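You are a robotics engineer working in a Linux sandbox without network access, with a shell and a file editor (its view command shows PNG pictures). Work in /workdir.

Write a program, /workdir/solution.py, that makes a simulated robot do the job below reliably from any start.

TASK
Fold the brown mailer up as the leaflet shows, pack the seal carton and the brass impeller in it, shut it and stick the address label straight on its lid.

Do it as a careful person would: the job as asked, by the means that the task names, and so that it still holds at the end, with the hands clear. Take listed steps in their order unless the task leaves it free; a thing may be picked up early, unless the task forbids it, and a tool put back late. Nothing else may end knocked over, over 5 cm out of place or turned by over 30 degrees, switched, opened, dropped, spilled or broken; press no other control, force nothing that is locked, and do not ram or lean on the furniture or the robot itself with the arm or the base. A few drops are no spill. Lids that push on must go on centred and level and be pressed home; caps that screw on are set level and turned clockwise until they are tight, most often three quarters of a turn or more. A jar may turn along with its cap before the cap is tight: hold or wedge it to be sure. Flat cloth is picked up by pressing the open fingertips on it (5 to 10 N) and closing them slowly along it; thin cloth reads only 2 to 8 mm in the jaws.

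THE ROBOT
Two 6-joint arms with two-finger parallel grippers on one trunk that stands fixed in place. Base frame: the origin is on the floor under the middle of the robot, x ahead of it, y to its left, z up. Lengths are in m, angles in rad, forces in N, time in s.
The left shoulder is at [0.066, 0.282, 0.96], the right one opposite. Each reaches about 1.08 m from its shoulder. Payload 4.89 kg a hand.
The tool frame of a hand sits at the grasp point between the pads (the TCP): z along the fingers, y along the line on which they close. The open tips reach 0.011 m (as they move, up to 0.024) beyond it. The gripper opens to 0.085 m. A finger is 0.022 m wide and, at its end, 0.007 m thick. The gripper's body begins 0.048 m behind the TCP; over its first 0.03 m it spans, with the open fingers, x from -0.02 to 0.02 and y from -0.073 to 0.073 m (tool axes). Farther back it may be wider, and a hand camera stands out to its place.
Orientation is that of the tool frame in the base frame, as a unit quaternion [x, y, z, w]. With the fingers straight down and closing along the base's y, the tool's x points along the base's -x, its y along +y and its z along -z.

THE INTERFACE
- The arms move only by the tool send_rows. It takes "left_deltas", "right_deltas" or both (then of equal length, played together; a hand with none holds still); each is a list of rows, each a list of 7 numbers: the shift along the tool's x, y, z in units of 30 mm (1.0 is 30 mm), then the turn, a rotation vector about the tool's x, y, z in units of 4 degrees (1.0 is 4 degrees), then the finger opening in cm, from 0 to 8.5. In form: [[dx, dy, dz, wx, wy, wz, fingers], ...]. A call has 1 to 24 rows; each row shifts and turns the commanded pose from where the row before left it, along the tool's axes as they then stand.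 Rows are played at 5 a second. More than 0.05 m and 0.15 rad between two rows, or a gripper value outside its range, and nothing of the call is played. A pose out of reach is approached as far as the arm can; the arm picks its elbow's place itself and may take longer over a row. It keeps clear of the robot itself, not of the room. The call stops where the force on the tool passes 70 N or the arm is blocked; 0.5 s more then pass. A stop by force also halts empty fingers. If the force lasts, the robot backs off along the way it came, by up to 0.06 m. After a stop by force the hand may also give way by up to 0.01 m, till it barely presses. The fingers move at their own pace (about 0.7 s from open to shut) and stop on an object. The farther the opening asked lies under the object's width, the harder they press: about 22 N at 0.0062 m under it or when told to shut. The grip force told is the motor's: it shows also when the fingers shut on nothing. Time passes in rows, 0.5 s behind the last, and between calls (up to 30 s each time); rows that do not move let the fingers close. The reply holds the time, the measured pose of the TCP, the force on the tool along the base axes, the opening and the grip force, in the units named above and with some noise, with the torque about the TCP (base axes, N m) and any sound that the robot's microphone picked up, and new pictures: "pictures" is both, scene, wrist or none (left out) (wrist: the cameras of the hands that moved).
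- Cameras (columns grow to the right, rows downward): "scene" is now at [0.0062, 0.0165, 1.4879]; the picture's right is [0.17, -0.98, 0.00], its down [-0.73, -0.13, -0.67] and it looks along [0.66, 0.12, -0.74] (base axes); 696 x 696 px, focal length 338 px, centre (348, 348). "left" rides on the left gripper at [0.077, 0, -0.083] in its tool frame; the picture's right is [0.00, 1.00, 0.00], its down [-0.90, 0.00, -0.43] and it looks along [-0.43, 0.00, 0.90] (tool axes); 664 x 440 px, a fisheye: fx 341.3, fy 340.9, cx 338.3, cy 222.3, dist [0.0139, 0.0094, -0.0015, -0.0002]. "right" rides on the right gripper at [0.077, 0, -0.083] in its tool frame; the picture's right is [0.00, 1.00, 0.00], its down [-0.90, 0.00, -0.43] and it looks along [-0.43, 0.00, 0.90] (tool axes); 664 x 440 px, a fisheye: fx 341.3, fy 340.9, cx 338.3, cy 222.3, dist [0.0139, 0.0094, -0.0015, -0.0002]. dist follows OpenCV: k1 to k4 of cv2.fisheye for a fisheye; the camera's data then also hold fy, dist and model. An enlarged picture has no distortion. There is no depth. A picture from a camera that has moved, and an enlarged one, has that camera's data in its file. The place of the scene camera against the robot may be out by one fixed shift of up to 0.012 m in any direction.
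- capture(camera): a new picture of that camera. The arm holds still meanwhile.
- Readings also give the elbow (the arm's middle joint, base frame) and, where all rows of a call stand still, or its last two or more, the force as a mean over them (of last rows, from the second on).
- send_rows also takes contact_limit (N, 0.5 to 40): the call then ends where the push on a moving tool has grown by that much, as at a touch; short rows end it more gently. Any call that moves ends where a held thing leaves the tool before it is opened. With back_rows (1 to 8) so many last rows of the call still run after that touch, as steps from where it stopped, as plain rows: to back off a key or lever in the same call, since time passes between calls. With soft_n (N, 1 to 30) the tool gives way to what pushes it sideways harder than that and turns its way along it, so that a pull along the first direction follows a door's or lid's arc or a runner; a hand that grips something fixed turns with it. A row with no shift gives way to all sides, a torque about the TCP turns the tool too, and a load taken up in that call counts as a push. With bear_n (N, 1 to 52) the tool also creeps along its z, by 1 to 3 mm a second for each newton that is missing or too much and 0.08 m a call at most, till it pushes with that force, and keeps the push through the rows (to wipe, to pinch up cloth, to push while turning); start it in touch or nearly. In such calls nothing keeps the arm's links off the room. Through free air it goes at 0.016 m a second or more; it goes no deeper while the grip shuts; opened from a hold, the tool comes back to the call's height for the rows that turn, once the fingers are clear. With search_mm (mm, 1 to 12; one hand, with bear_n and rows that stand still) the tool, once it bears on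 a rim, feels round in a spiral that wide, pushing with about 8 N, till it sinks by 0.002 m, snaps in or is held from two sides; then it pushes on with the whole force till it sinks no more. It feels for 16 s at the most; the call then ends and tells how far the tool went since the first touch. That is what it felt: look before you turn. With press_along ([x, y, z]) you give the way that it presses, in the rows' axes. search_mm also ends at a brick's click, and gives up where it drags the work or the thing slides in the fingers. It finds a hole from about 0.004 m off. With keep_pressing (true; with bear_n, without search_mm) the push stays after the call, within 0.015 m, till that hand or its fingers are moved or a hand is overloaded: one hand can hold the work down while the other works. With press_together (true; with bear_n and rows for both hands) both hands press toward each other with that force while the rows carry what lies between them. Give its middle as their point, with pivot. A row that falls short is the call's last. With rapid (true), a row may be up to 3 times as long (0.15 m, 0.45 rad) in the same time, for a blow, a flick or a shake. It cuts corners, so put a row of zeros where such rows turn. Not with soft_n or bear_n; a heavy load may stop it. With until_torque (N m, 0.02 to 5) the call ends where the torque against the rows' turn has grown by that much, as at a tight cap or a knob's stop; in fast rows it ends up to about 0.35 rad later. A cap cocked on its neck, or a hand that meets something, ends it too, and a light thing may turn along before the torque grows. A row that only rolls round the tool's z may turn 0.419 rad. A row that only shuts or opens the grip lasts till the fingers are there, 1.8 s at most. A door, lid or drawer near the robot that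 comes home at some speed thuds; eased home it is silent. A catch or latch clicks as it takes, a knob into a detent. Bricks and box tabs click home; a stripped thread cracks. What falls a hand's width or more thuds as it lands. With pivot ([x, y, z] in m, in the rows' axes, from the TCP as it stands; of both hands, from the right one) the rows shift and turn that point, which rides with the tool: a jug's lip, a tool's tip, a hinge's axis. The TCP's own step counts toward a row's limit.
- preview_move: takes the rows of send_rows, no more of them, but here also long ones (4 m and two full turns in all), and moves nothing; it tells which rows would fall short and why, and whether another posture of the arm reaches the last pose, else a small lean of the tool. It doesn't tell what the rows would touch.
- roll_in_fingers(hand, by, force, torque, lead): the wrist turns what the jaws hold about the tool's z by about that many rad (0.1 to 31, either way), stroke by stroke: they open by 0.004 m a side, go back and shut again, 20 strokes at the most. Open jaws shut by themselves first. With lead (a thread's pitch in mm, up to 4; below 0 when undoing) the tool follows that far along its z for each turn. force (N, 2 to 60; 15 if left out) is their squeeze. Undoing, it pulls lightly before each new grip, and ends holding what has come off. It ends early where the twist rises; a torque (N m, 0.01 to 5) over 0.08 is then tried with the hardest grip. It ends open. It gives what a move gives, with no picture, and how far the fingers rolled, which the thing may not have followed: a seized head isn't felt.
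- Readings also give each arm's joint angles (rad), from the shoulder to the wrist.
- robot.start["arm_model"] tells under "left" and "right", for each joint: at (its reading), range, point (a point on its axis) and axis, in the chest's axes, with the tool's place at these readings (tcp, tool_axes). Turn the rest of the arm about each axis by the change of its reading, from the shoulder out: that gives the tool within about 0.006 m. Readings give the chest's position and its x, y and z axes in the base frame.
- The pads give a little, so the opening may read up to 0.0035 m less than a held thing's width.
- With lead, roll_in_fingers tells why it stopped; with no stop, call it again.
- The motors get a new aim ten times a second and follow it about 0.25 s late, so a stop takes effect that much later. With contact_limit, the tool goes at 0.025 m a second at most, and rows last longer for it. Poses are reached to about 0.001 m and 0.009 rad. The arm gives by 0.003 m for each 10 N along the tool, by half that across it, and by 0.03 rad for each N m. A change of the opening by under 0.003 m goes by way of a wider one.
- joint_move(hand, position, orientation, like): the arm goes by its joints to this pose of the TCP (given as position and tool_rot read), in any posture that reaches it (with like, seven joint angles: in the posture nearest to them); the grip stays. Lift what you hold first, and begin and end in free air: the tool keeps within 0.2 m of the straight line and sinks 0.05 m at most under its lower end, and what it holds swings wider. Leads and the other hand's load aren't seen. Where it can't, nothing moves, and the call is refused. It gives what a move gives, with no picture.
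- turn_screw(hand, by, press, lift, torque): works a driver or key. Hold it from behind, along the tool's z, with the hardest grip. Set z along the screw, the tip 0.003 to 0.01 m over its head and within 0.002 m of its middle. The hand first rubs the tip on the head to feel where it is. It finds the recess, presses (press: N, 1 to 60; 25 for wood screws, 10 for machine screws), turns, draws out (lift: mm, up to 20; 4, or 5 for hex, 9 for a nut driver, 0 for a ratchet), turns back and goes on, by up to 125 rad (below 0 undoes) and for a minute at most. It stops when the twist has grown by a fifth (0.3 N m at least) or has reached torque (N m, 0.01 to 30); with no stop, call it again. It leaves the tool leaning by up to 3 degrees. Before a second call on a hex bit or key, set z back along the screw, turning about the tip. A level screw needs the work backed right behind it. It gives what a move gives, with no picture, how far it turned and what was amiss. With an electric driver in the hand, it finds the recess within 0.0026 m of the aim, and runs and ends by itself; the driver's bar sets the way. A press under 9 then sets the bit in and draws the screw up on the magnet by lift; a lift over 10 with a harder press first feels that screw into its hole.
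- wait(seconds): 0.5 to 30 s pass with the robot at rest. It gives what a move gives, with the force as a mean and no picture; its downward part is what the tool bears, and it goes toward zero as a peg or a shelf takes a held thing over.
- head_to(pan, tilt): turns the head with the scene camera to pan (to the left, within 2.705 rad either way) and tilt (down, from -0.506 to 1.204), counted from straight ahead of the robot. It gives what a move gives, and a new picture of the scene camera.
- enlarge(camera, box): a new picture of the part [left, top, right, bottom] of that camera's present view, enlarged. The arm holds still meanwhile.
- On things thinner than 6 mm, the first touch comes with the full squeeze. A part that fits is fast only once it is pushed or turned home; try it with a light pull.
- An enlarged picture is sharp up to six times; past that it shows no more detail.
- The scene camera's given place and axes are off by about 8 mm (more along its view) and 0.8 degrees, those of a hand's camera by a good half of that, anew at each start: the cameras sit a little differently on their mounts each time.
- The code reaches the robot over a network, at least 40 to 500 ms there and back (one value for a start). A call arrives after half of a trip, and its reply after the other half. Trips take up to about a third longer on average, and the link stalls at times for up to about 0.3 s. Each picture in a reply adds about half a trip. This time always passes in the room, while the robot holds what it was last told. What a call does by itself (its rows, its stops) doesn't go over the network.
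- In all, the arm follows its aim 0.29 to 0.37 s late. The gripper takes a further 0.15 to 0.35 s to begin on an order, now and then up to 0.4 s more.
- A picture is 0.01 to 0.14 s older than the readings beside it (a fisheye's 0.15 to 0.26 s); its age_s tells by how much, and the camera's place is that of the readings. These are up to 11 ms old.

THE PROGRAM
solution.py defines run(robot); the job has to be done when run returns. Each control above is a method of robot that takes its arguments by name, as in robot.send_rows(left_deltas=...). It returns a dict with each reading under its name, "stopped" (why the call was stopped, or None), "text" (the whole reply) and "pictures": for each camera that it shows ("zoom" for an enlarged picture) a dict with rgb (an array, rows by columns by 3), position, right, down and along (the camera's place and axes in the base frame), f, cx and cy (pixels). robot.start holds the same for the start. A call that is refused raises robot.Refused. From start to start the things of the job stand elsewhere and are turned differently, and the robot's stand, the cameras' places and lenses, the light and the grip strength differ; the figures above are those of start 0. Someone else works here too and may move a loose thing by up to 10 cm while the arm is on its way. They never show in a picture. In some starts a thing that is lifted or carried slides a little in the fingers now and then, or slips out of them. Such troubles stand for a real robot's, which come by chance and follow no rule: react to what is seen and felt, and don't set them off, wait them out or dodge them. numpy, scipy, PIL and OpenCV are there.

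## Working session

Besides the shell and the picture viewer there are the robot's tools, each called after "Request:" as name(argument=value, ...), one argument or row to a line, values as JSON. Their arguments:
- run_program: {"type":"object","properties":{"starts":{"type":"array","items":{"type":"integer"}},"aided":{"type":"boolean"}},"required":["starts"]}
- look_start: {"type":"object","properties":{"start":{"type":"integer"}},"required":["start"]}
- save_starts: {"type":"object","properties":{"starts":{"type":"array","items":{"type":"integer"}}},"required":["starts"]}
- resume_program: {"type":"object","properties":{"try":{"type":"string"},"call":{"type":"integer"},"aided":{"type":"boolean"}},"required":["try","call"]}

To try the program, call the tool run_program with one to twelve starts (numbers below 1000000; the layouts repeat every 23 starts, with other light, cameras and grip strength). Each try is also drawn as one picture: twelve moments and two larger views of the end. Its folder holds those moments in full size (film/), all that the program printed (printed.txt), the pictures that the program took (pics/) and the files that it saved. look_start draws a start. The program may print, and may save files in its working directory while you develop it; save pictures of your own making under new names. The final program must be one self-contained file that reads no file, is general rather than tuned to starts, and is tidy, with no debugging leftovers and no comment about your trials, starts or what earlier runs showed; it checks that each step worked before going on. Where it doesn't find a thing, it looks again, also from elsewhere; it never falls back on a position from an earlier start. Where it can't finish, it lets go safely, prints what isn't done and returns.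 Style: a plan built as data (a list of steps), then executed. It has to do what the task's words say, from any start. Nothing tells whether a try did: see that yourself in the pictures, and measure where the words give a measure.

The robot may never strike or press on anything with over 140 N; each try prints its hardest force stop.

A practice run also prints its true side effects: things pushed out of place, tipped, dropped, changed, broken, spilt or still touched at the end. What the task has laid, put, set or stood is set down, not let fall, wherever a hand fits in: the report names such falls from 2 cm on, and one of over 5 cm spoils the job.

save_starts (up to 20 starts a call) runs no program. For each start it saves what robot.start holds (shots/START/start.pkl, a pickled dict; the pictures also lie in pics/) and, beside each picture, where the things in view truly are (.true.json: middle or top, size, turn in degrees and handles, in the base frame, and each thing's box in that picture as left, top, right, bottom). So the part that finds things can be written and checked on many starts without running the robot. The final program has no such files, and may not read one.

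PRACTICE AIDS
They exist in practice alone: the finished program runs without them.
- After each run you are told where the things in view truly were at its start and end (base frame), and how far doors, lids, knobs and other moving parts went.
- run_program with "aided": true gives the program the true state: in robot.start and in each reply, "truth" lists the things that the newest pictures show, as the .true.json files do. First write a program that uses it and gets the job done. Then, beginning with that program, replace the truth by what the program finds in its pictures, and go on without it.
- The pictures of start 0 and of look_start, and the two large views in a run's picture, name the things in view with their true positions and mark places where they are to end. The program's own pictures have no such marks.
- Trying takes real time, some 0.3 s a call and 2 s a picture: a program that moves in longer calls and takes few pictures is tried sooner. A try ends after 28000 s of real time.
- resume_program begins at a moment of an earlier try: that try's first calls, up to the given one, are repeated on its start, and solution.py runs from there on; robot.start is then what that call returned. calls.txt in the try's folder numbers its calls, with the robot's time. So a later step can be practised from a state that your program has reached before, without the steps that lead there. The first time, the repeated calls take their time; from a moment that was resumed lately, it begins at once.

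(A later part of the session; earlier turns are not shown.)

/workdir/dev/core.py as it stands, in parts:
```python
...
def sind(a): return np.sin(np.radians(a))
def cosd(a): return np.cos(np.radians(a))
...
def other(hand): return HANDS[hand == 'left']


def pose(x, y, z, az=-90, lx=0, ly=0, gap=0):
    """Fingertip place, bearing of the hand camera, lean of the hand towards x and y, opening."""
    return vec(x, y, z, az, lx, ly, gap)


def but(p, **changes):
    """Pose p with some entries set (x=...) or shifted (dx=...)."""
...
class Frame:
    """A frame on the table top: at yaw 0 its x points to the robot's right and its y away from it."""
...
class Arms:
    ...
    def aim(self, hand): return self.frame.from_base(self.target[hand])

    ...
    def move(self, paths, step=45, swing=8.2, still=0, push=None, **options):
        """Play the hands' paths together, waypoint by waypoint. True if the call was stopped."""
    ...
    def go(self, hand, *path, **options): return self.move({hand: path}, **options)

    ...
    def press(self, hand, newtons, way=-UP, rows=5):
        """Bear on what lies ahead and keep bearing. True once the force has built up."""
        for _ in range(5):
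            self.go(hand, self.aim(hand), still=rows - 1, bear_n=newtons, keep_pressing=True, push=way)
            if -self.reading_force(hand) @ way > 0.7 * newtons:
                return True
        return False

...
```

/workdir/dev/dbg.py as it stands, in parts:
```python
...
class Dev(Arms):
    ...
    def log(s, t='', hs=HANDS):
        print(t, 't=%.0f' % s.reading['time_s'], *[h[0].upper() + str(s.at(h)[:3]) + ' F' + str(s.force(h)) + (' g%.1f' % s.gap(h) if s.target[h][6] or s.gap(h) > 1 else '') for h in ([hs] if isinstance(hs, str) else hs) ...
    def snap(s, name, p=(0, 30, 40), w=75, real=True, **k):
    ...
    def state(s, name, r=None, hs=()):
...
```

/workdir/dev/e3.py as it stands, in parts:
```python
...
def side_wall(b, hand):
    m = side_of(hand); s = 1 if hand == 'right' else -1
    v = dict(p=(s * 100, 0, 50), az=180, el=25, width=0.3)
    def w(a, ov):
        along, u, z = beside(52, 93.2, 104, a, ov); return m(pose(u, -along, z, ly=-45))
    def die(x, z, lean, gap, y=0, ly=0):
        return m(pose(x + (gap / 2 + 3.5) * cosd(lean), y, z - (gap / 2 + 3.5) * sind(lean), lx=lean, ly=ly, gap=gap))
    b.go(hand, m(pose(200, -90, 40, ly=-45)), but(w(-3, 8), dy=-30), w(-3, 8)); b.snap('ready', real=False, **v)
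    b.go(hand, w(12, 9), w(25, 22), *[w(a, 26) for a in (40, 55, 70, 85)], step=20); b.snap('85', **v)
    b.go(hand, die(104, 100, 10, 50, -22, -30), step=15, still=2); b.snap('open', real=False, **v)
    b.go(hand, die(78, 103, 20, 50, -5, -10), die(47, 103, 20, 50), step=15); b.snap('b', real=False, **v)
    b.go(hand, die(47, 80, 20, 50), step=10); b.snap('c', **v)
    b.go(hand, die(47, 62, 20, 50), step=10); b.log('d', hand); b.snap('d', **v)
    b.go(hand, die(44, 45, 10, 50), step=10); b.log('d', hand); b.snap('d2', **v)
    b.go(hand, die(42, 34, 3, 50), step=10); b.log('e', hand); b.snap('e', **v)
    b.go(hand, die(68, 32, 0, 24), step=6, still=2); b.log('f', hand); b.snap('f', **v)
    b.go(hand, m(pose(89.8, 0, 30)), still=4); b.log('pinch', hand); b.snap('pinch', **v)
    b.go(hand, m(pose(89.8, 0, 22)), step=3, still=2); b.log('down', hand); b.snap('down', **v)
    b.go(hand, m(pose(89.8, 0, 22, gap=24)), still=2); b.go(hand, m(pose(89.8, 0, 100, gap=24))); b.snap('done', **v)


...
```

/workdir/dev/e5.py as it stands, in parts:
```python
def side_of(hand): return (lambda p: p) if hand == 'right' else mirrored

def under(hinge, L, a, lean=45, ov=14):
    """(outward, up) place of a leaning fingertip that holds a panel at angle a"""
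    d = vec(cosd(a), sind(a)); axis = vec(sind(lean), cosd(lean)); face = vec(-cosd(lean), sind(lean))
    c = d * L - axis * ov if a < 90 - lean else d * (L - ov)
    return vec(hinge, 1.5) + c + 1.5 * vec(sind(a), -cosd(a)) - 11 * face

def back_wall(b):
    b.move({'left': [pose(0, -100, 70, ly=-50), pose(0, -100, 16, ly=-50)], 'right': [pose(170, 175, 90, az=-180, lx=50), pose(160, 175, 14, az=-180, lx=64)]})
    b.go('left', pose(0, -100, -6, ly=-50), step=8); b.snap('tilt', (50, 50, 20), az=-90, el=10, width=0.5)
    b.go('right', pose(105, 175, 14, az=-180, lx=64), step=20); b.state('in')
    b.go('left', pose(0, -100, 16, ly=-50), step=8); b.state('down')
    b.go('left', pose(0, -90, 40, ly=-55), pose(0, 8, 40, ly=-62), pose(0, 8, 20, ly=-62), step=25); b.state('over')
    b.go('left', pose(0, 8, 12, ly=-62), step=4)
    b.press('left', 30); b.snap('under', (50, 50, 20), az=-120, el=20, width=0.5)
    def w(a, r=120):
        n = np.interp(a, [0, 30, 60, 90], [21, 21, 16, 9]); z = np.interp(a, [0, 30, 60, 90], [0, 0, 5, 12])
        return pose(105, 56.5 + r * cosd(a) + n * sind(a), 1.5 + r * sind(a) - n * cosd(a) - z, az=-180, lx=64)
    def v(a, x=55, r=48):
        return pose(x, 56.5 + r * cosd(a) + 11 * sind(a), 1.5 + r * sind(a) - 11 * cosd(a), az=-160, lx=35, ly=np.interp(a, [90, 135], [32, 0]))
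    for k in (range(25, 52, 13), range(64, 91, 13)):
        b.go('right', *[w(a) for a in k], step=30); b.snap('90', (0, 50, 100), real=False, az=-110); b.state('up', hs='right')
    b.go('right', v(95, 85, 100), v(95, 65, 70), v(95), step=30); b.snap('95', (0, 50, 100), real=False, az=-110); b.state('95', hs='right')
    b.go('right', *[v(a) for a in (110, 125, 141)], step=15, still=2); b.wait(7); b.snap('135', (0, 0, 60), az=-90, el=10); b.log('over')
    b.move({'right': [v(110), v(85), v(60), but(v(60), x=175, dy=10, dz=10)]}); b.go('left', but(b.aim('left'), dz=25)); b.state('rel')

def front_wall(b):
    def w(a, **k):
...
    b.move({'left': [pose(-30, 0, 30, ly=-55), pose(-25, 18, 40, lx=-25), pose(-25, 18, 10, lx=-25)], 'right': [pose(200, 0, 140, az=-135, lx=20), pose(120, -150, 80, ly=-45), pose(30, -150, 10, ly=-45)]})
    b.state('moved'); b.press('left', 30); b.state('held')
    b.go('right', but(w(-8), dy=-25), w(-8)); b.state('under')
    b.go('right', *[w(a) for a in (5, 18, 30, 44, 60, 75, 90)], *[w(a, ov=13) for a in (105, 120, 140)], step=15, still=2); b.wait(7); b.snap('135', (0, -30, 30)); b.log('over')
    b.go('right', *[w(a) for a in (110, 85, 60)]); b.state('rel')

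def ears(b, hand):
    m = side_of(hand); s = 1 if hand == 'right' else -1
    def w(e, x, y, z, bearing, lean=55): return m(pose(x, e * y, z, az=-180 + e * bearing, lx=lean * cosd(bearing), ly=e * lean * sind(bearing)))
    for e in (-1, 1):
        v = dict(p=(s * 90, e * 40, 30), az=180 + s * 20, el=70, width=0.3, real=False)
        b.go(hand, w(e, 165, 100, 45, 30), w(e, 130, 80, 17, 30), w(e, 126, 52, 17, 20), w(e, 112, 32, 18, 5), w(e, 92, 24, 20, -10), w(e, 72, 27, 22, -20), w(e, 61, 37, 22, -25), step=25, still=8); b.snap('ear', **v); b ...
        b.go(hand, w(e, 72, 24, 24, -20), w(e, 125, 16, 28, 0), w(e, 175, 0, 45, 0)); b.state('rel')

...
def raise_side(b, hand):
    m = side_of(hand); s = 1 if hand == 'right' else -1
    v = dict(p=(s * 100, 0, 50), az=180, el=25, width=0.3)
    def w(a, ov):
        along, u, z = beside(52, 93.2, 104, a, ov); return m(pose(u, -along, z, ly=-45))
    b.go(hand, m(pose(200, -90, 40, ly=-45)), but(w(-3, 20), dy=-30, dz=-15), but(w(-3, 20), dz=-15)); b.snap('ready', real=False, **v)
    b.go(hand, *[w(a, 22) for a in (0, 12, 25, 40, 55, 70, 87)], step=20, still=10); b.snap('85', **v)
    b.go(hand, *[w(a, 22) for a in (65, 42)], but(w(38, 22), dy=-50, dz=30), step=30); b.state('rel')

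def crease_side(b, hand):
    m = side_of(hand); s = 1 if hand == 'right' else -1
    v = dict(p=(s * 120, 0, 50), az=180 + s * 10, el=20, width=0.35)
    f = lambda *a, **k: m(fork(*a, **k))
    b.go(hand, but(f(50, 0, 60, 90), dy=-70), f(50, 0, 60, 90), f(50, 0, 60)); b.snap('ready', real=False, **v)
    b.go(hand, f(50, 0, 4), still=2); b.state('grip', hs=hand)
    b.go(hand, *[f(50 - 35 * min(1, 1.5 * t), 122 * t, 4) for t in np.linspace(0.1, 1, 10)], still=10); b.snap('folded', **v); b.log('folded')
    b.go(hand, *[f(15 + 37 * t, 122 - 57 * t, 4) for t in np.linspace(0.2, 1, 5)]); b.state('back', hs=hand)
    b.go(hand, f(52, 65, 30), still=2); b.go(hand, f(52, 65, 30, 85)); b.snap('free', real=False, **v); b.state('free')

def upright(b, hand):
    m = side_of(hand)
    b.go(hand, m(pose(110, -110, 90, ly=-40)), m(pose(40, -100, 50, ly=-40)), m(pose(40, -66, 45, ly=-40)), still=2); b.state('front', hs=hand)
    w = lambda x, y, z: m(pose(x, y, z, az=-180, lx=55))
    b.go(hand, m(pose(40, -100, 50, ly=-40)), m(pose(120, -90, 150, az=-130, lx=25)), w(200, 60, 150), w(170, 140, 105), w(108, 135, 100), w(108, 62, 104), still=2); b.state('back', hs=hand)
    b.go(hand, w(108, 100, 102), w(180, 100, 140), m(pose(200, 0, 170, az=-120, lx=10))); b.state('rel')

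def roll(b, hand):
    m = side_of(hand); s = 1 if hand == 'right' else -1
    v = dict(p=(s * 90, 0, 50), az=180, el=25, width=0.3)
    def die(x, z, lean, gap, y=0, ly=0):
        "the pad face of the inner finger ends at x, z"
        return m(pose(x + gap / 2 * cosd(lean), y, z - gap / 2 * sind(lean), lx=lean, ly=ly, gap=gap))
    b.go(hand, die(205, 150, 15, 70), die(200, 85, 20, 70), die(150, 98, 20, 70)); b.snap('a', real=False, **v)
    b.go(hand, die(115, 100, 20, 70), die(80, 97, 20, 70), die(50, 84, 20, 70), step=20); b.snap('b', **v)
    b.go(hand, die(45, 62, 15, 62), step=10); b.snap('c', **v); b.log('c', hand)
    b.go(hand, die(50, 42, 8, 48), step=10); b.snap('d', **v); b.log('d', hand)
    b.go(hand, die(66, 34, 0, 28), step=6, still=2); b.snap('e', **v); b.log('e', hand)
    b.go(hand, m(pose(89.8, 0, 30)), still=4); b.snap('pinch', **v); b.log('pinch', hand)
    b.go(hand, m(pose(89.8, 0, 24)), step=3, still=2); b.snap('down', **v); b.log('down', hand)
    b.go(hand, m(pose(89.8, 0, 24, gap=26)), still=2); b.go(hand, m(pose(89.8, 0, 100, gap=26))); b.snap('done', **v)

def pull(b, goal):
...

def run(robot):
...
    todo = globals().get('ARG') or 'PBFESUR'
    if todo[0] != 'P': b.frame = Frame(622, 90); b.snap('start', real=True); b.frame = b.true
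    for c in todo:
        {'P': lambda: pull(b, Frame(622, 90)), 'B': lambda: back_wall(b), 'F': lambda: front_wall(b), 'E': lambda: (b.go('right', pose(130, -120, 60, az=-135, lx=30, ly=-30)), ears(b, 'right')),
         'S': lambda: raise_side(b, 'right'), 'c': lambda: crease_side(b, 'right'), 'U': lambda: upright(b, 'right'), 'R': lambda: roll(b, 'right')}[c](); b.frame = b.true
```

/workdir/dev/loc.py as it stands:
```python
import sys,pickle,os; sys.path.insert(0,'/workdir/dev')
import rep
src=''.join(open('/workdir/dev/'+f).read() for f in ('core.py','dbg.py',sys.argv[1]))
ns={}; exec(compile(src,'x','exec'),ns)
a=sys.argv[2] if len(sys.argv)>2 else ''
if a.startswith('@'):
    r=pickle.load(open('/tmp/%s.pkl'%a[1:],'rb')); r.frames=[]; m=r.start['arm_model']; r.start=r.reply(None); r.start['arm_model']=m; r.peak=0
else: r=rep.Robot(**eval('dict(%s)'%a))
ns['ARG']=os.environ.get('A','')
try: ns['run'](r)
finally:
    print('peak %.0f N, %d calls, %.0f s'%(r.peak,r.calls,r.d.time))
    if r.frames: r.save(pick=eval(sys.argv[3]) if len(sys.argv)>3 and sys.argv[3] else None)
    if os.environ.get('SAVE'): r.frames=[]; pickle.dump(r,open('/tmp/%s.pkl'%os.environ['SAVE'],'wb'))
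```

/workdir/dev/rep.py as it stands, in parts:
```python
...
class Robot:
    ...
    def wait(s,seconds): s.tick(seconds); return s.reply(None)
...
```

```bash
cd /workdir/dev; python3 - <<'E'
s=open('e5.py').read()
s=s.replace('''    b.go(hand, *[w(a, 22) for a in (65, 42)], but(w(38, 22), dy=-50, dz=30), step=30); b.state('rel')
''','''    c = lambda x, z, y=-25: m(pose(x, y, z, lx=10, ly=-30))
    b.go(hand, c(102, 104), c(80, 102), step=15); b.snap('a', **v)
    b.go(hand, c(60, 92), c(52, 76), step=15, still=10); b.snap('b', **v); b.log('b', hand)
    b.go(hand, c(65, 95), c(110, 110), c(170, 110), c(200, 110), step=30); b.state('rel')
''')
s=s.replace("b.go(hand, die(205, 150, 15, 70), die(200, 85, 20, 70), die(150, 98, 20, 70))","b.go(hand, die(180, 150, 15, 70), die(170, 98, 20, 70))")
s=s.replace("    b.go('right', *[w(a) for a in (110, 85, 60)]); b.state('rel')","    b.go('right', *[w(a) for a in (110, 85, 60)]); b.state('rel')\n    b.go('left', but(b.aim('left'), dz=20)); b.go('left', pose(-25, -2, 25, lx=-28, ly=-8), pose(-25, -2, 8, lx=-28, ly=-8)); b.press('left', 30)")
open('e5.py','w').write(s)
E
A=PBFE SAVE=s1 python3 loc.py e5.py "" | tail -4; A=SUR SAVE=s2 python3 loc.py e5.py @s1 "range(1,17)"; cd ..; cat dev/core.py dev/dbg.py dev/e5.py > solution.py
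```

```text
  c33 t82 #10 ear @[-0. -0.  1.] -0/0 BW=70 FW=73 RBE=146 RFE=91 RLW=4
  c33 t82 ear @[-0. -0.  1.] -0/0 BW=70 FW=73 RBE=146 RFE=91 RLW=4
  c34 t84 rel @[-0. -0.  1.] -0/0 BW=70 FW=73 RBE=84 RFE=86 RLW=4
peak 40 N, 32 calls, 84 s
  c0 t84 #1 start @[-4. -1.  1.] 1/0 BW=70 FW=73 RBE=84 RFE=86 RLW=4
  c1 t88 #2 ready @[-0. -0.  1.] -0/0 BW=70 FW=73 RBE=84 RFE=86 RLW=4
  c2 t94 #3 85 @[-0.  0.  1.] 0/0 BW=70 FW=73 RBE=87 RFE=88 RIW=3 RLW=4 ROW=84 RWT=4
  c3 t95 #4 a @[-0.  0.  1.] 0/0 BW=70 FW=73 RBE=107 RFE=109 RIW=8 RLW=4 ROW=96 RWT=9
  c4 t99 #5 b @[-0.  0.  1.] 0/0 BW=67 FW=69 RBE=117 RFE=117 RIW=23 RLW=4 ROW=99 RWT=51
b t=99 R[ 51.7 -25.5  77.4] F[ 2.6 -1.3  4.8] 
  c5 t101 rel @[-0.  0.  1.] 0/0 BW=66 FW=69 RBE=84 RFE=86 RIW=5 RLW=4 ROW=55 RWT=23
  c6 t103 front @[-0.  0.  1.] 0/0 BW=66 FW=90 RBE=84 RFE=88 RIW=5 RLW=4 ROW=55 RWT=23 R[ 41.7 -66.6  46.4] F[-0.  -1.9  1. ]
  c8 t110 back @[-0.  0.  1.] 0/0 BW=89 FW=80 RBE=87 RFE=86 RIW=5 RLW=12 ROW=54 RWT=23 R[107.8  63.7 102.7] F[ 3.1  0.9 -0.6]
  c9 t114 rel @[-0. -0.  1.] 0/0 BW=77 FW=80 RBE=84 RFE=86 RIW=5 RLW=5 ROW=54 RWT=23
  c10 t115 #6 a @[ 0. -0.  1.] 0/0 BW=76 FW=80 RBE=84 RFE=86 RIW=5 RLW=5 ROW=54 RWT=23
  c11 t118 #7 b @[ 0. -0.  1.] 0/0 BW=76 FW=80 RBE=96 RFE=98 RIW=19 RLW=5 ROW=92 RWT=49
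  c12 t119 #8 c @[ 0. -0.  1.] 0/0 BW=76 FW=79 RBE=100 RFE=101 RIW=31 RLW=5 ROW=92 RWT=66
c t=119 R[75.1  0.1 54.4] F[1.6 0.1 3.9] g62.4 
  c13 t120 #9 d @[ 0. -0.  1.] 0/0 BW=77 FW=79 RBE=95 RFE=92 RIW=59 RLW=5 ROW=90 RWT=66
d t=120 R[73.4  0.1 39. ] F[-0.3  0.1  3.7] g48.6 
  ARMS CLOSE 0.030
  c14 t121 #10 e @[-0. -0.  1.] 0/0 BW=77 FW=79 RBE=95 RFE=94 RIW=86 RLW=5 ROW=91 RWT=61
e t=121 R[79.1  0.1 34.8] F[1.8 0.1 6. ] g30.0 
  c15 t123 #11 pinch @[-0. -0.  1.] 0/0 BW=77 FW=80 RBE=90 RFE=90 RIW=119 RLW=5 ROW=90 RWT=61
pinch t=123 R[90.1  0.1 32.6] F[ 9.3  0.9 12. ] g8.8 
  c16 t124 #12 down @[-0. -0.  1.] -0/0 BW=78 FW=80 RBE=90 RFE=90 RIW=120 RLW=5 ROW=90 RWT=60
down t=124 R[90.1 -0.  29.2] F[ 7.4  0.1 20.3] g8.7 
  c18 t127 #13 done @[-0. -0.  1.] -0/0 BW=77 FW=80 RBE=84 RFE=86 RIW=71 RLW=5 ROW=56 RWT=36
peak 40 N, 50 calls, 127 s
```

Request:
run_program(
  starts=[0],
  aided=true,
)

```text
start 0: the program ran to its end; ended at 136 s after 67 calls; force stops 0; side effects: ml box is still touched; picture: runs/017_start0/film.png
truly, at the start (base frame, m): brown mailer middle [0.724, 0.101, 0.741], turned -103.0 degrees; seal carton middle [0.834, -0.19, 0.749], turned -50.0 degrees; brown mailer inside top [0.728, 0.1, 0.743], turned -103.0 degrees; brass impeller middle [0.728, -0.191, 0.749], turned 21.0 degrees; address label middle [0.857, 0.378, 0.815], turned -76.0 degrees; brown mailer left front ear middle [0.666, 0.233, 0.741], turned to -0.0 degrees (shut 90.0, open 0.0); brown mailer left inner wall middle [0.769, 0.29, 0.741], turned to 0.0 degrees (shut 90.0, open 0.0); brown mailer left wall top middle [0.761, 0.257, 0.741], turned to 0.0 degrees (shut 90.0, open 0.0); brown mailer left outer wall middle [0.753, 0.223, 0.741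], turned to -0.0 degrees (shut 90.0, open 0.0); brown mailer front wall middle [0.639, 0.122, 0.741], turned to 0.0 degrees (shut 90.0, open 0.0); label feeder middle [0.891, 0.387, 0.777], turned -76.0 degrees; brown mailer left back ear middle [0.835, 0.193, 0.741], turned to 0.0 degrees (shut 90.0, open 0.0); brown mailer right inner wall middle [0.679, -0.088, 0.741], turned to 0.0 degrees (shut 90.0, open 0.0); brown mailer right wall top middle [0.687, -0.054, 0.741], turned to 0.0 degrees (shut 90.0, open 0.0); brown mailer right front ear middle [0.613, 0.009, 0.741], turned to -0.0 degrees (shut 90.0, open 0.0); brown mailer right outer wall middle [0.695, -0.02, 0.741], turned to -0.0 degrees (shut 90.0, open 0.0)
truly, at the end (base frame, m): brown mailer middle [0.618, 0.097, 0.741], turned -87.0 degrees; seal carton middle [0.834, -0.136, 0.749], turned -50.0 degrees; brown mailer inside top [0.622, 0.098, 0.743], turned -87.0 degrees; brass impeller middle [0.728, -0.191, 0.749], turned 21.0 degrees; address label middle [0.857, 0.378, 0.815], turned -76.0 degrees; brown mailer right inner wall middle [0.624, -0.001, 0.811], turned to 67.4 degrees (shut 90.0, open 0.0); brown mailer front wall middle [0.556, 0.094, 0.772], turned to 79.8 degrees (shut 90.0, open 0.0); brown mailer right wall top middle [0.625, -0.031, 0.797], turned to 36.8 degrees (shut 90.0, open 0.0); brown mailer left outer wall middle [0.611, 0.222, 0.742], turned to 0.1 degrees (shut 90.0, open 0.0); brown mailer right front ear middle [0.586, 0.003, 0.776], turned to 84.1 degrees (shut 90.0, open 0.0); brown mailer left front ear middle [0.549, 0.208, 0.771], turned to -1.2 degrees (shut 90.0, open 0.0); brown mailer right outer wall middle [0.624, -0.013, 0.768], turned to 56.3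 degrees (shut 90.0, open 0.0); brown mailer back wall middle [0.704, 0.102, 0.753], turned to 21.9 degrees (shut 90.0, open 0.0); brown mailer left back ear middle [0.696, 0.217, 0.753], turned to 0.0 degrees (shut 90.0, open 0.0); brown mailer left wall top middle [0.609, 0.257, 0.742], turned to -0.0 degrees (shut 90.0, open 0.0); brown mailer right back ear middle [0.709, -0.013, 0.752], turned to -1.3 degrees (shut 90.0, open 0.0)
truly, parts that move: brown mailer left front ear turns from 90 (shut) to 0 (open) degrees: -0 at the start, -1.9 to -0 on the way, -1.2 at the end; brown mailer left inner wall turns from 90 (shut) to 0 (open) degrees: 0 at the start, 0 to 0 on the way, -0 at the end; brown mailer left wall top turns from 90 (shut) to 0 (open) degrees: 0 at the start, 0 to 0 on the way, -0 at the end; brown mailer left outer wall turns from 90 (shut) to 0 (open) degrees: -0 at the start, -0 to 0.2 on the way, 0.1 at the end; brown mailer front wall turns from 90 (shut) to 0 (open) degrees: 0 at the start, -9.2 to 135.4 on the way, 79.8 at the end; brown mailer left back ear turns from 90 (shut) to 0 (open) degrees: 0 at the start, 0 to 0 on the way, 0 at the end; brown mailer right inner wall turns from 90 (shut) to 0 (open) degrees: 0 at the start, 0 to 119.8 on the way, 67.4 at the end; brown mailer right wall top turns from 90 (shut) to 0 (open) degrees: 0 at the start, 0 to 72.3 on the way, 36.8 at the end
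17 in @[-6. -8.  4.] 3/11
  c11 t18 down @[-6. -8.  4.] 3/11
  c12 t21 over @[-6. -8.  4.] 3/11
  c15 t24 #3 under @[-6. -8.  1.] 3/0 BW=9 FW=-9 Lid=4 RLW=14
  c16 t25 up @[-6. -8.  1.] 3/0 BW=34 FW=-9 Lid=8 RLW=31 R[105.7 145.5  79.3] F[ 0.2  2.3 -1.1]
  c17 t27 up @[-6. -8.  1.] 3/0 BW=72 FW=-9 Lid=8 RLW=43 R[104.9  65.4 111.1] F[1.8 2.2 0.3]
  c18 t30 95 @[-6. -8.  1.] 3/0 BW=24 FW=-8 RLW=98 R[55.3 63.  48.4] F[1.  0.4 1.4]
  c21 t40 #4 135 @[-6. -8.  1.] 3/0 BW=24 FW=-8 RLW=51
over t=40 L[ 0.5  8.4 12.3] F[-2.  -0.6 30.8] R[55.4 26.2 39.6] F[ 0.  -0.1  0.1] 
  c23 t43 rel @[-6. -7.  4.] 3/3 BW=22 RLW=39
  c24 t49 moved @[0. 0. 2.] -1/0 BW=22
  c25 t50 held @[0. 0. 1.] -1/0 BW=22
  c26 t52 under @[0. 0. 1.] -1/0 BW=22
  c29 t63 #5 135 @[0. 2. 1.] 0/0 BW=22 FW=135 LFE=-2 RFE=-2
over t=63 L[-25.   19.9   3.5] F[-1.4 -1.7 28.8] R[ 20.4 -28.8  29.4] F[ 0.6 -4.4  5.1] 
  c30 t64 rel @[0. 2. 1.] 0/0 BW=22 FW=80
  c36 t79 ear @[0. 0. 1.] 0/0 BW=23 FW=72 RFE=152
  c37 t81 rel @[0. 0. 1.] 0/0 BW=23 FW=72 RFE=84
  c38 t86 ear @[0. 0. 1.] 0/0 BW=21 FW=74 RFE=94
  c39 t88 rel @[0. 0. 1.] 0/0 BW=21 FW=74 RFE=84
  c42 t99 #6 85 @[0. 0. 1.] 0/0 BW=22 FW=74 RFE=88 RIW=4 ROW=85 RWT=4
  c44 t100 #7 a @[0. 0. 1.] 0/0 BW=22 FW=74 RFE=110 RIW=9 ROW=96 RWT=10
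  c46 t104 #8 b @[0. 1. 1.] 0/0 BW=22 FW=68 RFE=131 RIW=12 ROW=102 RWT=56
b t=104 R[ 51.4 -23.4  77. ] F[ 0.5 -1.2  2.7] 
  c47 t106 rel @[0. 1. 1.] 0/0 BW=22 FW=67 RFE=84 ROW=55 RWT=28
  c48 t109 front @[0. 0. 1.] 0/0 BW=22 FW=92 RFE=88 ROW=54 RWT=28 R[ 38.9 -64.   43.6] F[ 0.2 -3.6  0.6]
  c50 t116 back @[0. 0. 1.] 0/0 BW=22 FW=80 RLW=39 ROW=54 RWT=28 R[108.6  65.  103. ] F[ 0.2 -0.7  0.1]
  c51 t119 rel @[0. 0. 1.] 0/0 BW=22 FW=80 RFE=84 ROW=54 RWT=28
  c54 t123 #9 b @[0. 0. 1.] 0/0 BW=22 FW=79 RFE=107 RIW=9 ROW=93 RWT=54
  c56 t125 #10 c @[0. 0. 1.] 0/0 BW=22 FW=80 RFE=104 RIW=22 ROW=92 RWT=72
c t=125 R[74.5 -0.2 54.2] F[0.5 0.8 2.4] g62.6 
  c58 t127 #11 d @[0. 0. 1.] 0/0 BW=22 FW=79 RFE=99 RIW=57 ROW=92 RWT=67
d t=127 R[73.9 -0.5 39.2] F[-0.1  1.1  1.7] g48.9 
  c60 t128 #12 e @[0. 0. 1.] 0/0 BW=22 FW=79 RFE=91 RIW=84 ROW=89 RWT=64
e t=128 R[80.1 -0.3 34.4] F[ 0.9 -1.2  1.5] g29.6 
  c62 t130 #13 pinch @[0. 0. 1.] 0/0 BW=22 FW=80 RFE=90 RIW=115 ROW=90 RWT=65
pinch t=130 R[89.6 -0.2 29.5] F[-1.7 -1.   0.4] g9.1 
  c64 t132 #14 down @[0. 0. 1.] 0/0 BW=22 FW=81 RFE=90 RIW=120 ROW=90 RWT=60
down t=132 R[89.5 -0.1 29.6] F[ 2.4 -5.4 11.8] g9.1 
  c67 t136 #15 done @[0. 0. 1.] 0/0 BW=22 FW=80 RFE=84 RIW=67 ROW=56 RWT=37
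```

```bash
cd /workdir; cat runs/017_start0/printed.txt; cat dev/mont.py; ls runs/017_start0
```

```text
  c6 t10 #1 pulled @[-1.  0.  2.] 0/0
  c9 t16 #2 tilt @[-0. -1.  5.] -1/11
  c10 t17 in @[-6. -8.  4.] 3/11
  c11 t18 down @[-6. -8.  4.] 3/11
  c12 t21 over @[-6. -8.  4.] 3/11
  c15 t24 #3 under @[-6. -8.  1.] 3/0 BW=9 FW=-9 Lid=4 RLW=14
  c16 t25 up @[-6. -8.  1.] 3/0 BW=34 FW=-9 Lid=8 RLW=31 R[105.7 145.5  79.3] F[ 0.2  2.3 -1.1]
  c17 t27 up @[-6. -8.  1.] 3/0 BW=72 FW=-9 Lid=8 RLW=43 R[104.9  65.4 111.1] F[1.8 2.2 0.3]
  c18 t30 95 @[-6. -8.  1.] 3/0 BW=24 FW=-8 RLW=98 R[55.3 63.  48.4] F[1.  0.4 1.4]
  c21 t40 #4 135 @[-6. -8.  1.] 3/0 BW=24 FW=-8 RLW=51
over t=40 L[ 0.5  8.4 12.3] F[-2.  -0.6 30.8] R[55.4 26.2 39.6] F[ 0.  -0.1  0.1] 
  c23 t43 rel @[-6. -7.  4.] 3/3 BW=22 RLW=39
  c24 t49 moved @[0. 0. 2.] -1/0 BW=22
  c25 t50 held @[0. 0. 1.] -1/0 BW=22
  c26 t52 under @[0. 0. 1.] -1/0 BW=22
  c29 t63 #5 135 @[0. 2. 1.] 0/0 BW=22 FW=135 LFE=-2 RFE=-2
over t=63 L[-25.   19.9   3.5] F[-1.4 -1.7 28.8] R[ 20.4 -28.8  29.4] F[ 0.6 -4.4  5.1] 
  c30 t64 rel @[0. 2. 1.] 0/0 BW=22 FW=80
  c36 t79 ear @[0. 0. 1.] 0/0 BW=23 FW=72 RFE=152
  c37 t81 rel @[0. 0. 1.] 0/0 BW=23 FW=72 RFE=84
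  c38 t86 ear @[0. 0. 1.] 0/0 BW=21 FW=74 RFE=94
  c39 t88 rel @[0. 0. 1.] 0/0 BW=21 FW=74 RFE=84
  c42 t99 #6 85 @[0. 0. 1.] 0/0 BW=22 FW=74 RFE=88 RIW=4 ROW=85 RWT=4
  c44 t100 #7 a @[0. 0. 1.] 0/0 BW=22 FW=74 RFE=110 RIW=9 ROW=96 RWT=10
  c46 t104 #8 b @[0. 1. 1.] 0/0 BW=22 FW=68 RFE=131 RIW=12 ROW=102 RWT=56
b t=104 R[ 51.4 -23.4  77. ] F[ 0.5 -1.2  2.7] 
  c47 t106 rel @[0. 1. 1.] 0/0 BW=22 FW=67 RFE=84 ROW=55 RWT=28
  c48 t109 front @[0. 0. 1.] 0/0 BW=22 FW=92 RFE=88 ROW=54 RWT=28 R[ 38.9 -64.   43.6] F[ 0.2 -3.6  0.6]
  c50 t116 back @[0. 0. 1.] 0/0 BW=22 FW=80 RLW=39 ROW=54 RWT=28 R[108.6  65.  103. ] F[ 0.2 -0.7  0.1]
  c51 t119 rel @[0. 0. 1.] 0/0 BW=22 FW=80 RFE=84 ROW=54 RWT=28
  c54 t123 #9 b @[0. 0. 1.] 0/0 BW=22 FW=79 RFE=107 RIW=9 ROW=93 RWT=54
  c56 t125 #10 c @[0. 0. 1.] 0/0 BW=22 FW=80 RFE=104 RIW=22 ROW=92 RWT=72
c t=125 R[74.5 -0.2 54.2] F[0.5 0.8 2.4] g62.6 
  c58 t127 #11 d @[0. 0. 1.] 0/0 BW=22 FW=79 RFE=99 RIW=57 ROW=92 RWT=67
d t=127 R[73.9 -0.5 39.2] F[-0.1  1.1  1.7] g48.9 
  c60 t128 #12 e @[0. 0. 1.] 0/0 BW=22 FW=79 RFE=91 RIW=84 ROW=89 RWT=64
e t=128 R[80.1 -0.3 34.4] F[ 0.9 -1.2  1.5] g29.6 
  c62 t130 #13 pinch @[0. 0. 1.] 0/0 BW=22 FW=80 RFE=90 RIW=115 ROW=90 RWT=65
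pinch t=130 R[89.6 -0.2 29.5] F[-1.7 -1.   0.4] g9.1 
  c64 t132 #14 down @[0. 0. 1.] 0/0 BW=22 FW=81 RFE=90 RIW=120 ROW=90 RWT=60
down t=132 R[89.5 -0.1 29.6] F[ 2.4 -5.4 11.8] g9.1 
  c67 t136 #15 done @[0. 0. 1.] 0/0 BW=22 FW=80 RFE=84 RIW=67 ROW=56 RWT=37
import sys,glob,cv2,numpy as np
d=sorted(glob.glob('/workdir/runs/*'))[-1] if sys.argv[1]=='-' else glob.glob('/workdir/runs/'+sys.argv[1]+'*')[0]
fs=sorted(glob.glob(d+'/s[0-9]*.png'))
if len(sys.argv)>2 and sys.argv[2]!='all': fs=[d+'/s%02d.png'%int(i) for i in sys.argv[2].split(',')]
n=len(fs); cols=min(n,2 if n==4 else 3 if n<=9 else 4); S=int(sys.argv[3]) if len(sys.argv)>3 else min(696,1400//cols)
ims=[cv2.resize(cv2.imread(f),(S,S),interpolation=cv2.INTER_AREA) for f in fs]
while len(ims)%cols: ims.append(np.zeros_like(ims[0]))
cv2.imwrite('/tmp/a.png',np.vstack([np.hstack(ims[i:i+cols]) for i in range(0,len(ims),cols)])); print(d,n)
calls.txt
film
film.png
pics
printed.txt
s01.png
s02.png
s03.png
s04.png
s05.png
s06.png
s07.png
s08.png
s09.png
s10.png
s11.png
s12.png
s13.png
s14.png
s15.png
solution.py
```

```bash
cd /workdir/dev; python3 - <<'E'
s=open('e5.py').read()
a=s.index('def back_wall('); z=s.index('def ears(')
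s=s[:a]+'''def at_tuck(a):
    n = np.interp(a, [0, 30, 60, 90], [28, 24, 17, 9]); z = np.interp(a, [0, 30, 60, 90], [0, 0, 6, 12]); r = 186
    return pose(50, 56.5 + r * cosd(a) + n * sind(a), 1.5 + r * sind(a) - n * cosd(a) - z, az=-180, lx=np.interp(a, [30, 90], [60, 50]), ly=np.interp(a, [45, 90], [0, 15]))

def back_wall(b):
    b.move({'left': [pose(0, -100, 70, ly=-50), pose(0, -100, 16, ly=-50)], 'right': [pose(130, 200, 90, az=-180, lx=40), pose(110, 240, 30, az=-180, lx=60)]})
    b.go('left', pose(0, -100, -11, ly=-50), step=8); b.snap('tilt', (50, 50, 20), az=-90, el=10, width=0.5)
    b.go('right', pose(50, 240, 30, az=-180, lx=60), step=20); b.state('in')
    b.go('left', pose(0, -100, 16, ly=-50), pose(0, -90, 40, ly=-55), pose(0, 8, 45, ly=-62), pose(0, 8, 24, ly=-62), step=20); b.state('over')
    b.go('left', pose(0, 8, 12, ly=-62), step=4)
    b.press('left', 30); b.snap('under', (50, 50, 20), az=-120, el=20, width=0.5, real=False); b.state('held')
    def v(a, x=40, r=48):
        return pose(x, 56.5 + r * cosd(a) + 11 * sind(a), 1.5 + r * sind(a) - 11 * cosd(a), az=-160, lx=np.interp(a, [90, 135], [35, 25]), ly=np.interp(a, [90, 135], [32, 0]))
    for k in (range(25, 52, 13), range(64, 91, 13)):
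        b.go('right', *[at_tuck(a) for a in k], step=30); b.snap('90', (0, 50, 100), real=False, az=-110); b.state('up', hs='right')
    b.go('right', v(93, 50, 170), v(95, 45, 100), v(95), step=30); b.snap('95', (0, 50, 100), real=False, az=-110); b.state('95', hs='right')
    b.go('right', *[v(a) for a in (110, 128)], step=15); b.state('128', hs='right')
    b.go('left', but(b.aim('left'), dz=14, dy=-6), step=8); b.go('left', pose(0, -150, 70, ly=-62), pose(-150, -150, 70, ly=-45)); b.state('away', hs='right')
    b.go('right', *[v(a) for a in (140, 150, 158)], step=8, still=2); b.state('over', hs='right'); b.wait(5); b.snap('135', (0, 0, 60), az=-90, el=10); b.log('over')
    b.go('right', v(140), v(120), v(100), v(80), v(65), step=12); b.go('right', but(v(60), x=175, dy=10, dz=20)); b.snap('rel')

def front_wall(b):
    def w(a, **k):
        u, z = under(56.5, 62.9, a, **k); return pose(22, -u, z, ly=-45)
    b.move({'left': [pose(-60, -30, 80, lx=-28, ly=-20), pose(-25, 18, 30, lx=-28, ly=-10), pose(-25, 18, 8, lx=-28, ly=-10)], 'right': [pose(200, 0, 140, az=-135, lx=20), pose(120, -150, 80, ly=-45), pose(30, -150, 10, ly=-45)]})
    b.press('left', 30); b.state('held')
    b.go('right', but(w(-8), dy=-25), w(-8), *[w(a) for a in (5, 18, 30, 44, 60, 75, 90)], *[w(a, ov=13) for a in (105, 120, 140, 150, 158)], step=15, still=2); b.wait(5); b.snap('135', (0, -30, 30)); b.log('over')
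    b.go('right', *[w(a) for a in (140, 110, 85, 60)]); b.state('rel')

def hold(b, hand):
    m = side_of(hand)
    b.go(hand, m(pose(25, 0, 110, lx=28, ly=-10)), m(pose(25, 0, 8, lx=28, ly=-10))); b.press(hand, 30)

def swap(b, hand):
    "hand becomes the holder"
    o = other(hand); m = side_of(o)
    b.go(o, but(b.aim(o), dz=20)); b.go(o, m(pose(40, -10, 110, lx=28, ly=-10)), m(pose(160, -60, 130, az=-135, lx=30, ly=-20)))
    b.go(hand, side_of(hand)(pose(160, -40, 130, az=-110, lx=28, ly=-10))); hold(b, hand); b.snap('swap')

'''+s[z:]
a=s.index('def upright('); z=s.index('def roll(')
s=s[:a]+'''def upright(b, hand):
    m = side_of(hand)
    b.go(hand, m(pose(170, 60, 150, az=-180, lx=45)), m(pose(150, 170, 150, az=-180, lx=50)), m(but(at_tuck(58), dy=10)), *[m(at_tuck(a)) for a in (70, 82, 94)], still=1); b.state('back', hs=hand)
    b.go(hand, m(at_tuck(80)), m(but(at_tuck(80), x=190)), m(pose(190, -60, 150, az=-130, lx=25)), m(pose(110, -110, 90, ly=-40))); b.state('rel')
    b.go(hand, m(pose(45, -100, 50, ly=-40)), m(pose(45, -65, 45, ly=-40)), still=1); b.state('front', hs=hand)
    b.go(hand, m(pose(45, -100, 50, ly=-40))); b.state('rel')

'''+s[z:]
a=s.index("    c = lambda x, z, y=-25"); z=s.index('def crease_side(')
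s=s[:a]+'\n'+s[z:]
s=s.replace("step=20, still=10); b.snap('85', **v)","step=20); b.snap('85', **v)")
s=s.replace("""    b.go(hand, die(180, 150, 15, 70), die(170, 98, 20, 70)); b.snap('a', real=False, **v)
    b.go(hand, die(115, 100, 20, 70), die(80, 97, 20, 70), die(50, 84, 20, 70), step=20); b.snap('b', **v)""","""    b.go(hand, die(104, 104, 10, 0, -25, -30), die(104, 104, 12, 70, -25, -30), step=15, still=2); b.snap('a', real=False, **v)
    b.go(hand, die(84, 102, 20, 70, -8, -10), die(65, 94, 20, 70), die(50, 82, 20, 70), step=20); b.snap('b', **v)""")
s=s.replace("b.snap('c', **v); b.log('c', hand)","b.snap('c', real=False, **v); b.state('c', hs=hand)").replace("b.snap('d', **v); b.log('d', hand)","b.snap('d', real=False, **v); b.state('d', hs=hand)")
s=s.replace("    b.go(hand, m(pose(89.8, 0, 30)), still=4)","    b.go(hand, m(pose(89.8, 0, 30, gap=10)), still=4); b.state('loose', hs=hand)\n    b.go(hand, m(pose(89.8, 0, 30)), still=4)")
a=s.index('def run(robot)')
s=s[:a]+'''def run(robot):
    b = Dev(robot); b.frame = Frame(724.1, 101.2, -13.1); b.verbose = 0
    todo = globals().get('ARG') or 'PBFExeusr'
    if todo[0] != 'P': b.frame = Frame(622, 90); b.snap('start', real=True); b.frame = b.true
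    for c in todo:
        h = 'right' if c.isupper() else 'left'
        {'P': lambda: pull(b, Frame(622, 90)), 'B': lambda: back_wall(b), 'F': lambda: front_wall(b), 'E': lambda: (b.go(h, side_of(h)(pose(130, -120, 60, az=-135, lx=30, ly=-30))), ears(b, h)),
         'S': lambda: raise_side(b, h), 'C': lambda: crease_side(b, h), 'U': lambda: upright(b, h), 'R': lambda: roll(b, h), 'X': lambda: swap(b, other(h))}[c.upper()](); b.frame = b.true
'''
open('e6.py','w').write(s)
E
A=PBF SAVE=s1 python3 loc.py e6.py "" 
```

```text
  c5 t10 #1 pulled @[-1.  1.  1.] -0/0
  c7 t16 #2 tilt @[-0. -1.  7.] 0/14
  c8 t17 in @[ -8. -10.   5.] 4/14 BW=-2 FW=-2
  c9 t20 over @[ -8. -10.   4.] 4/10
  c11 t23 #3 under @[ -8. -10.   1.] 4/0 BW=9 FW=-13 Lid=6
  c11 t23 held @[ -8. -10.   1.] 4/0 BW=9 FW=-13 Lid=6
  c12 t25 #4 90 @[ -8. -10.   1.] 4/0 BW=42 FW=-13 Lid=9
  c12 t25 up @[ -8. -10.   1.] 4/0 BW=42 FW=-13 Lid=9 R[ 50.  189.8 128.1] F[ 1.   0.2 -1.2]
  c13 t27 #5 90 @[ -8. -10.   1.] 4/0 BW=84 FW=-12 Lid=8
  c13 t27 up @[ -8. -10.   1.] 4/0 BW=83 FW=-12 Lid=8 R[ 50.1  65.8 176.2] F[0.4 0.6 0. ]
  c14 t29 #6 95 @[ -8. -10.   1.] 4/0 BW=91 FW=-12 Lid=5 RLW=3
  c14 t29 95 @[ -8. -10.   1.] 4/0 BW=91 FW=-12 Lid=5 RLW=3 R[40.3 62.2 53.1] F[ 0.5  1.1 -0.2]
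  c15 t31 128 @[ -8. -10.   1.] 4/0 BW=118 FW=-12 Lid=5 RLW=2 R[39.8 36.6 45.3] F[0.6 0.8 0.3]
  c17 t34 away @[  -42.  -129. -8591.] 117/148 BW=59 R[39.6 36.3 45. ] F[ 0.2  0.  -0.2]
  c18 t36 over @[    -3.   -194. -58773.] 177/162 BW=59 R[39.6 16.8 28.6] F[0.2 0.  0.1]
  c19 t42 #7 135 @[    -24.    -306. -361259.] 84/147 BW=59
over t=42 L[-149.1 -151.1   69.8] F[-0.  -0.6 -0. ] R[39.6 16.8 28.6] F[ 0.   0.1 -0.1] 
  c21 t46 #8 rel @[     52.    -405. -811407.] 167/98 BW=59
  ARMS CLOSE -0.003
  REACH left [0.3 0.  0.8] [0.9 0.3 2.  2.  1.9 3. ] 0.017
  REACH left [ 0.2 -0.   0.8] [1.  0.5 1.7 1.6 1.7 3. ] 0.264
  ARMS CLOSE -0.030
  REACH left [0.2 0.  0.8] [1.1 0.5 2.  2.  1.8 3. ] 0.287
  REACH left [0.2 0.  0.8] [1.1 0.5 2.  2.  1.8 3. ] 0.287
  REACH left [0.2 0.  0.7] [1.1 0.6 2.  2.1 1.8 3. ] 0.287
  REACH left [0.2 0.  0.7] [1.1 0.6 2.  2.1 1.8 3. ] 0.287
  REACH left [0.2 0.  0.7] [1.1 0.6 2.  2.1 1.8 3. ] 0.287
  c28 t63 held @[    -182.      455. -4450434.] -203/146 BW=59
  REACH left [0.2 0.  0.7] [1.1 0.7 2.  2.2 1.8 3. ] 0.287
  ARMS CLOSE 0.023
  c30 t73 #9 135 @[    -287.      811. -7919511.] -107/88 BW=59
over t=73 L[-25.9  17.9 -71.2] F[-0.2 -0.2 -0.3] R[ 21.  -18.8  13.8] F[-0.1 -0.1 -0. ] 
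  REACH left [0.2 0.  0.7] [1.1 0.7 2.  2.2 1.8 3. ] 0.287
  ARMS CLOSE 0.015
  c31 t75 rel @[    -248.      828. -8489200.] -198/25 BW=59
peak 34 N, 29 calls, 75 s
```

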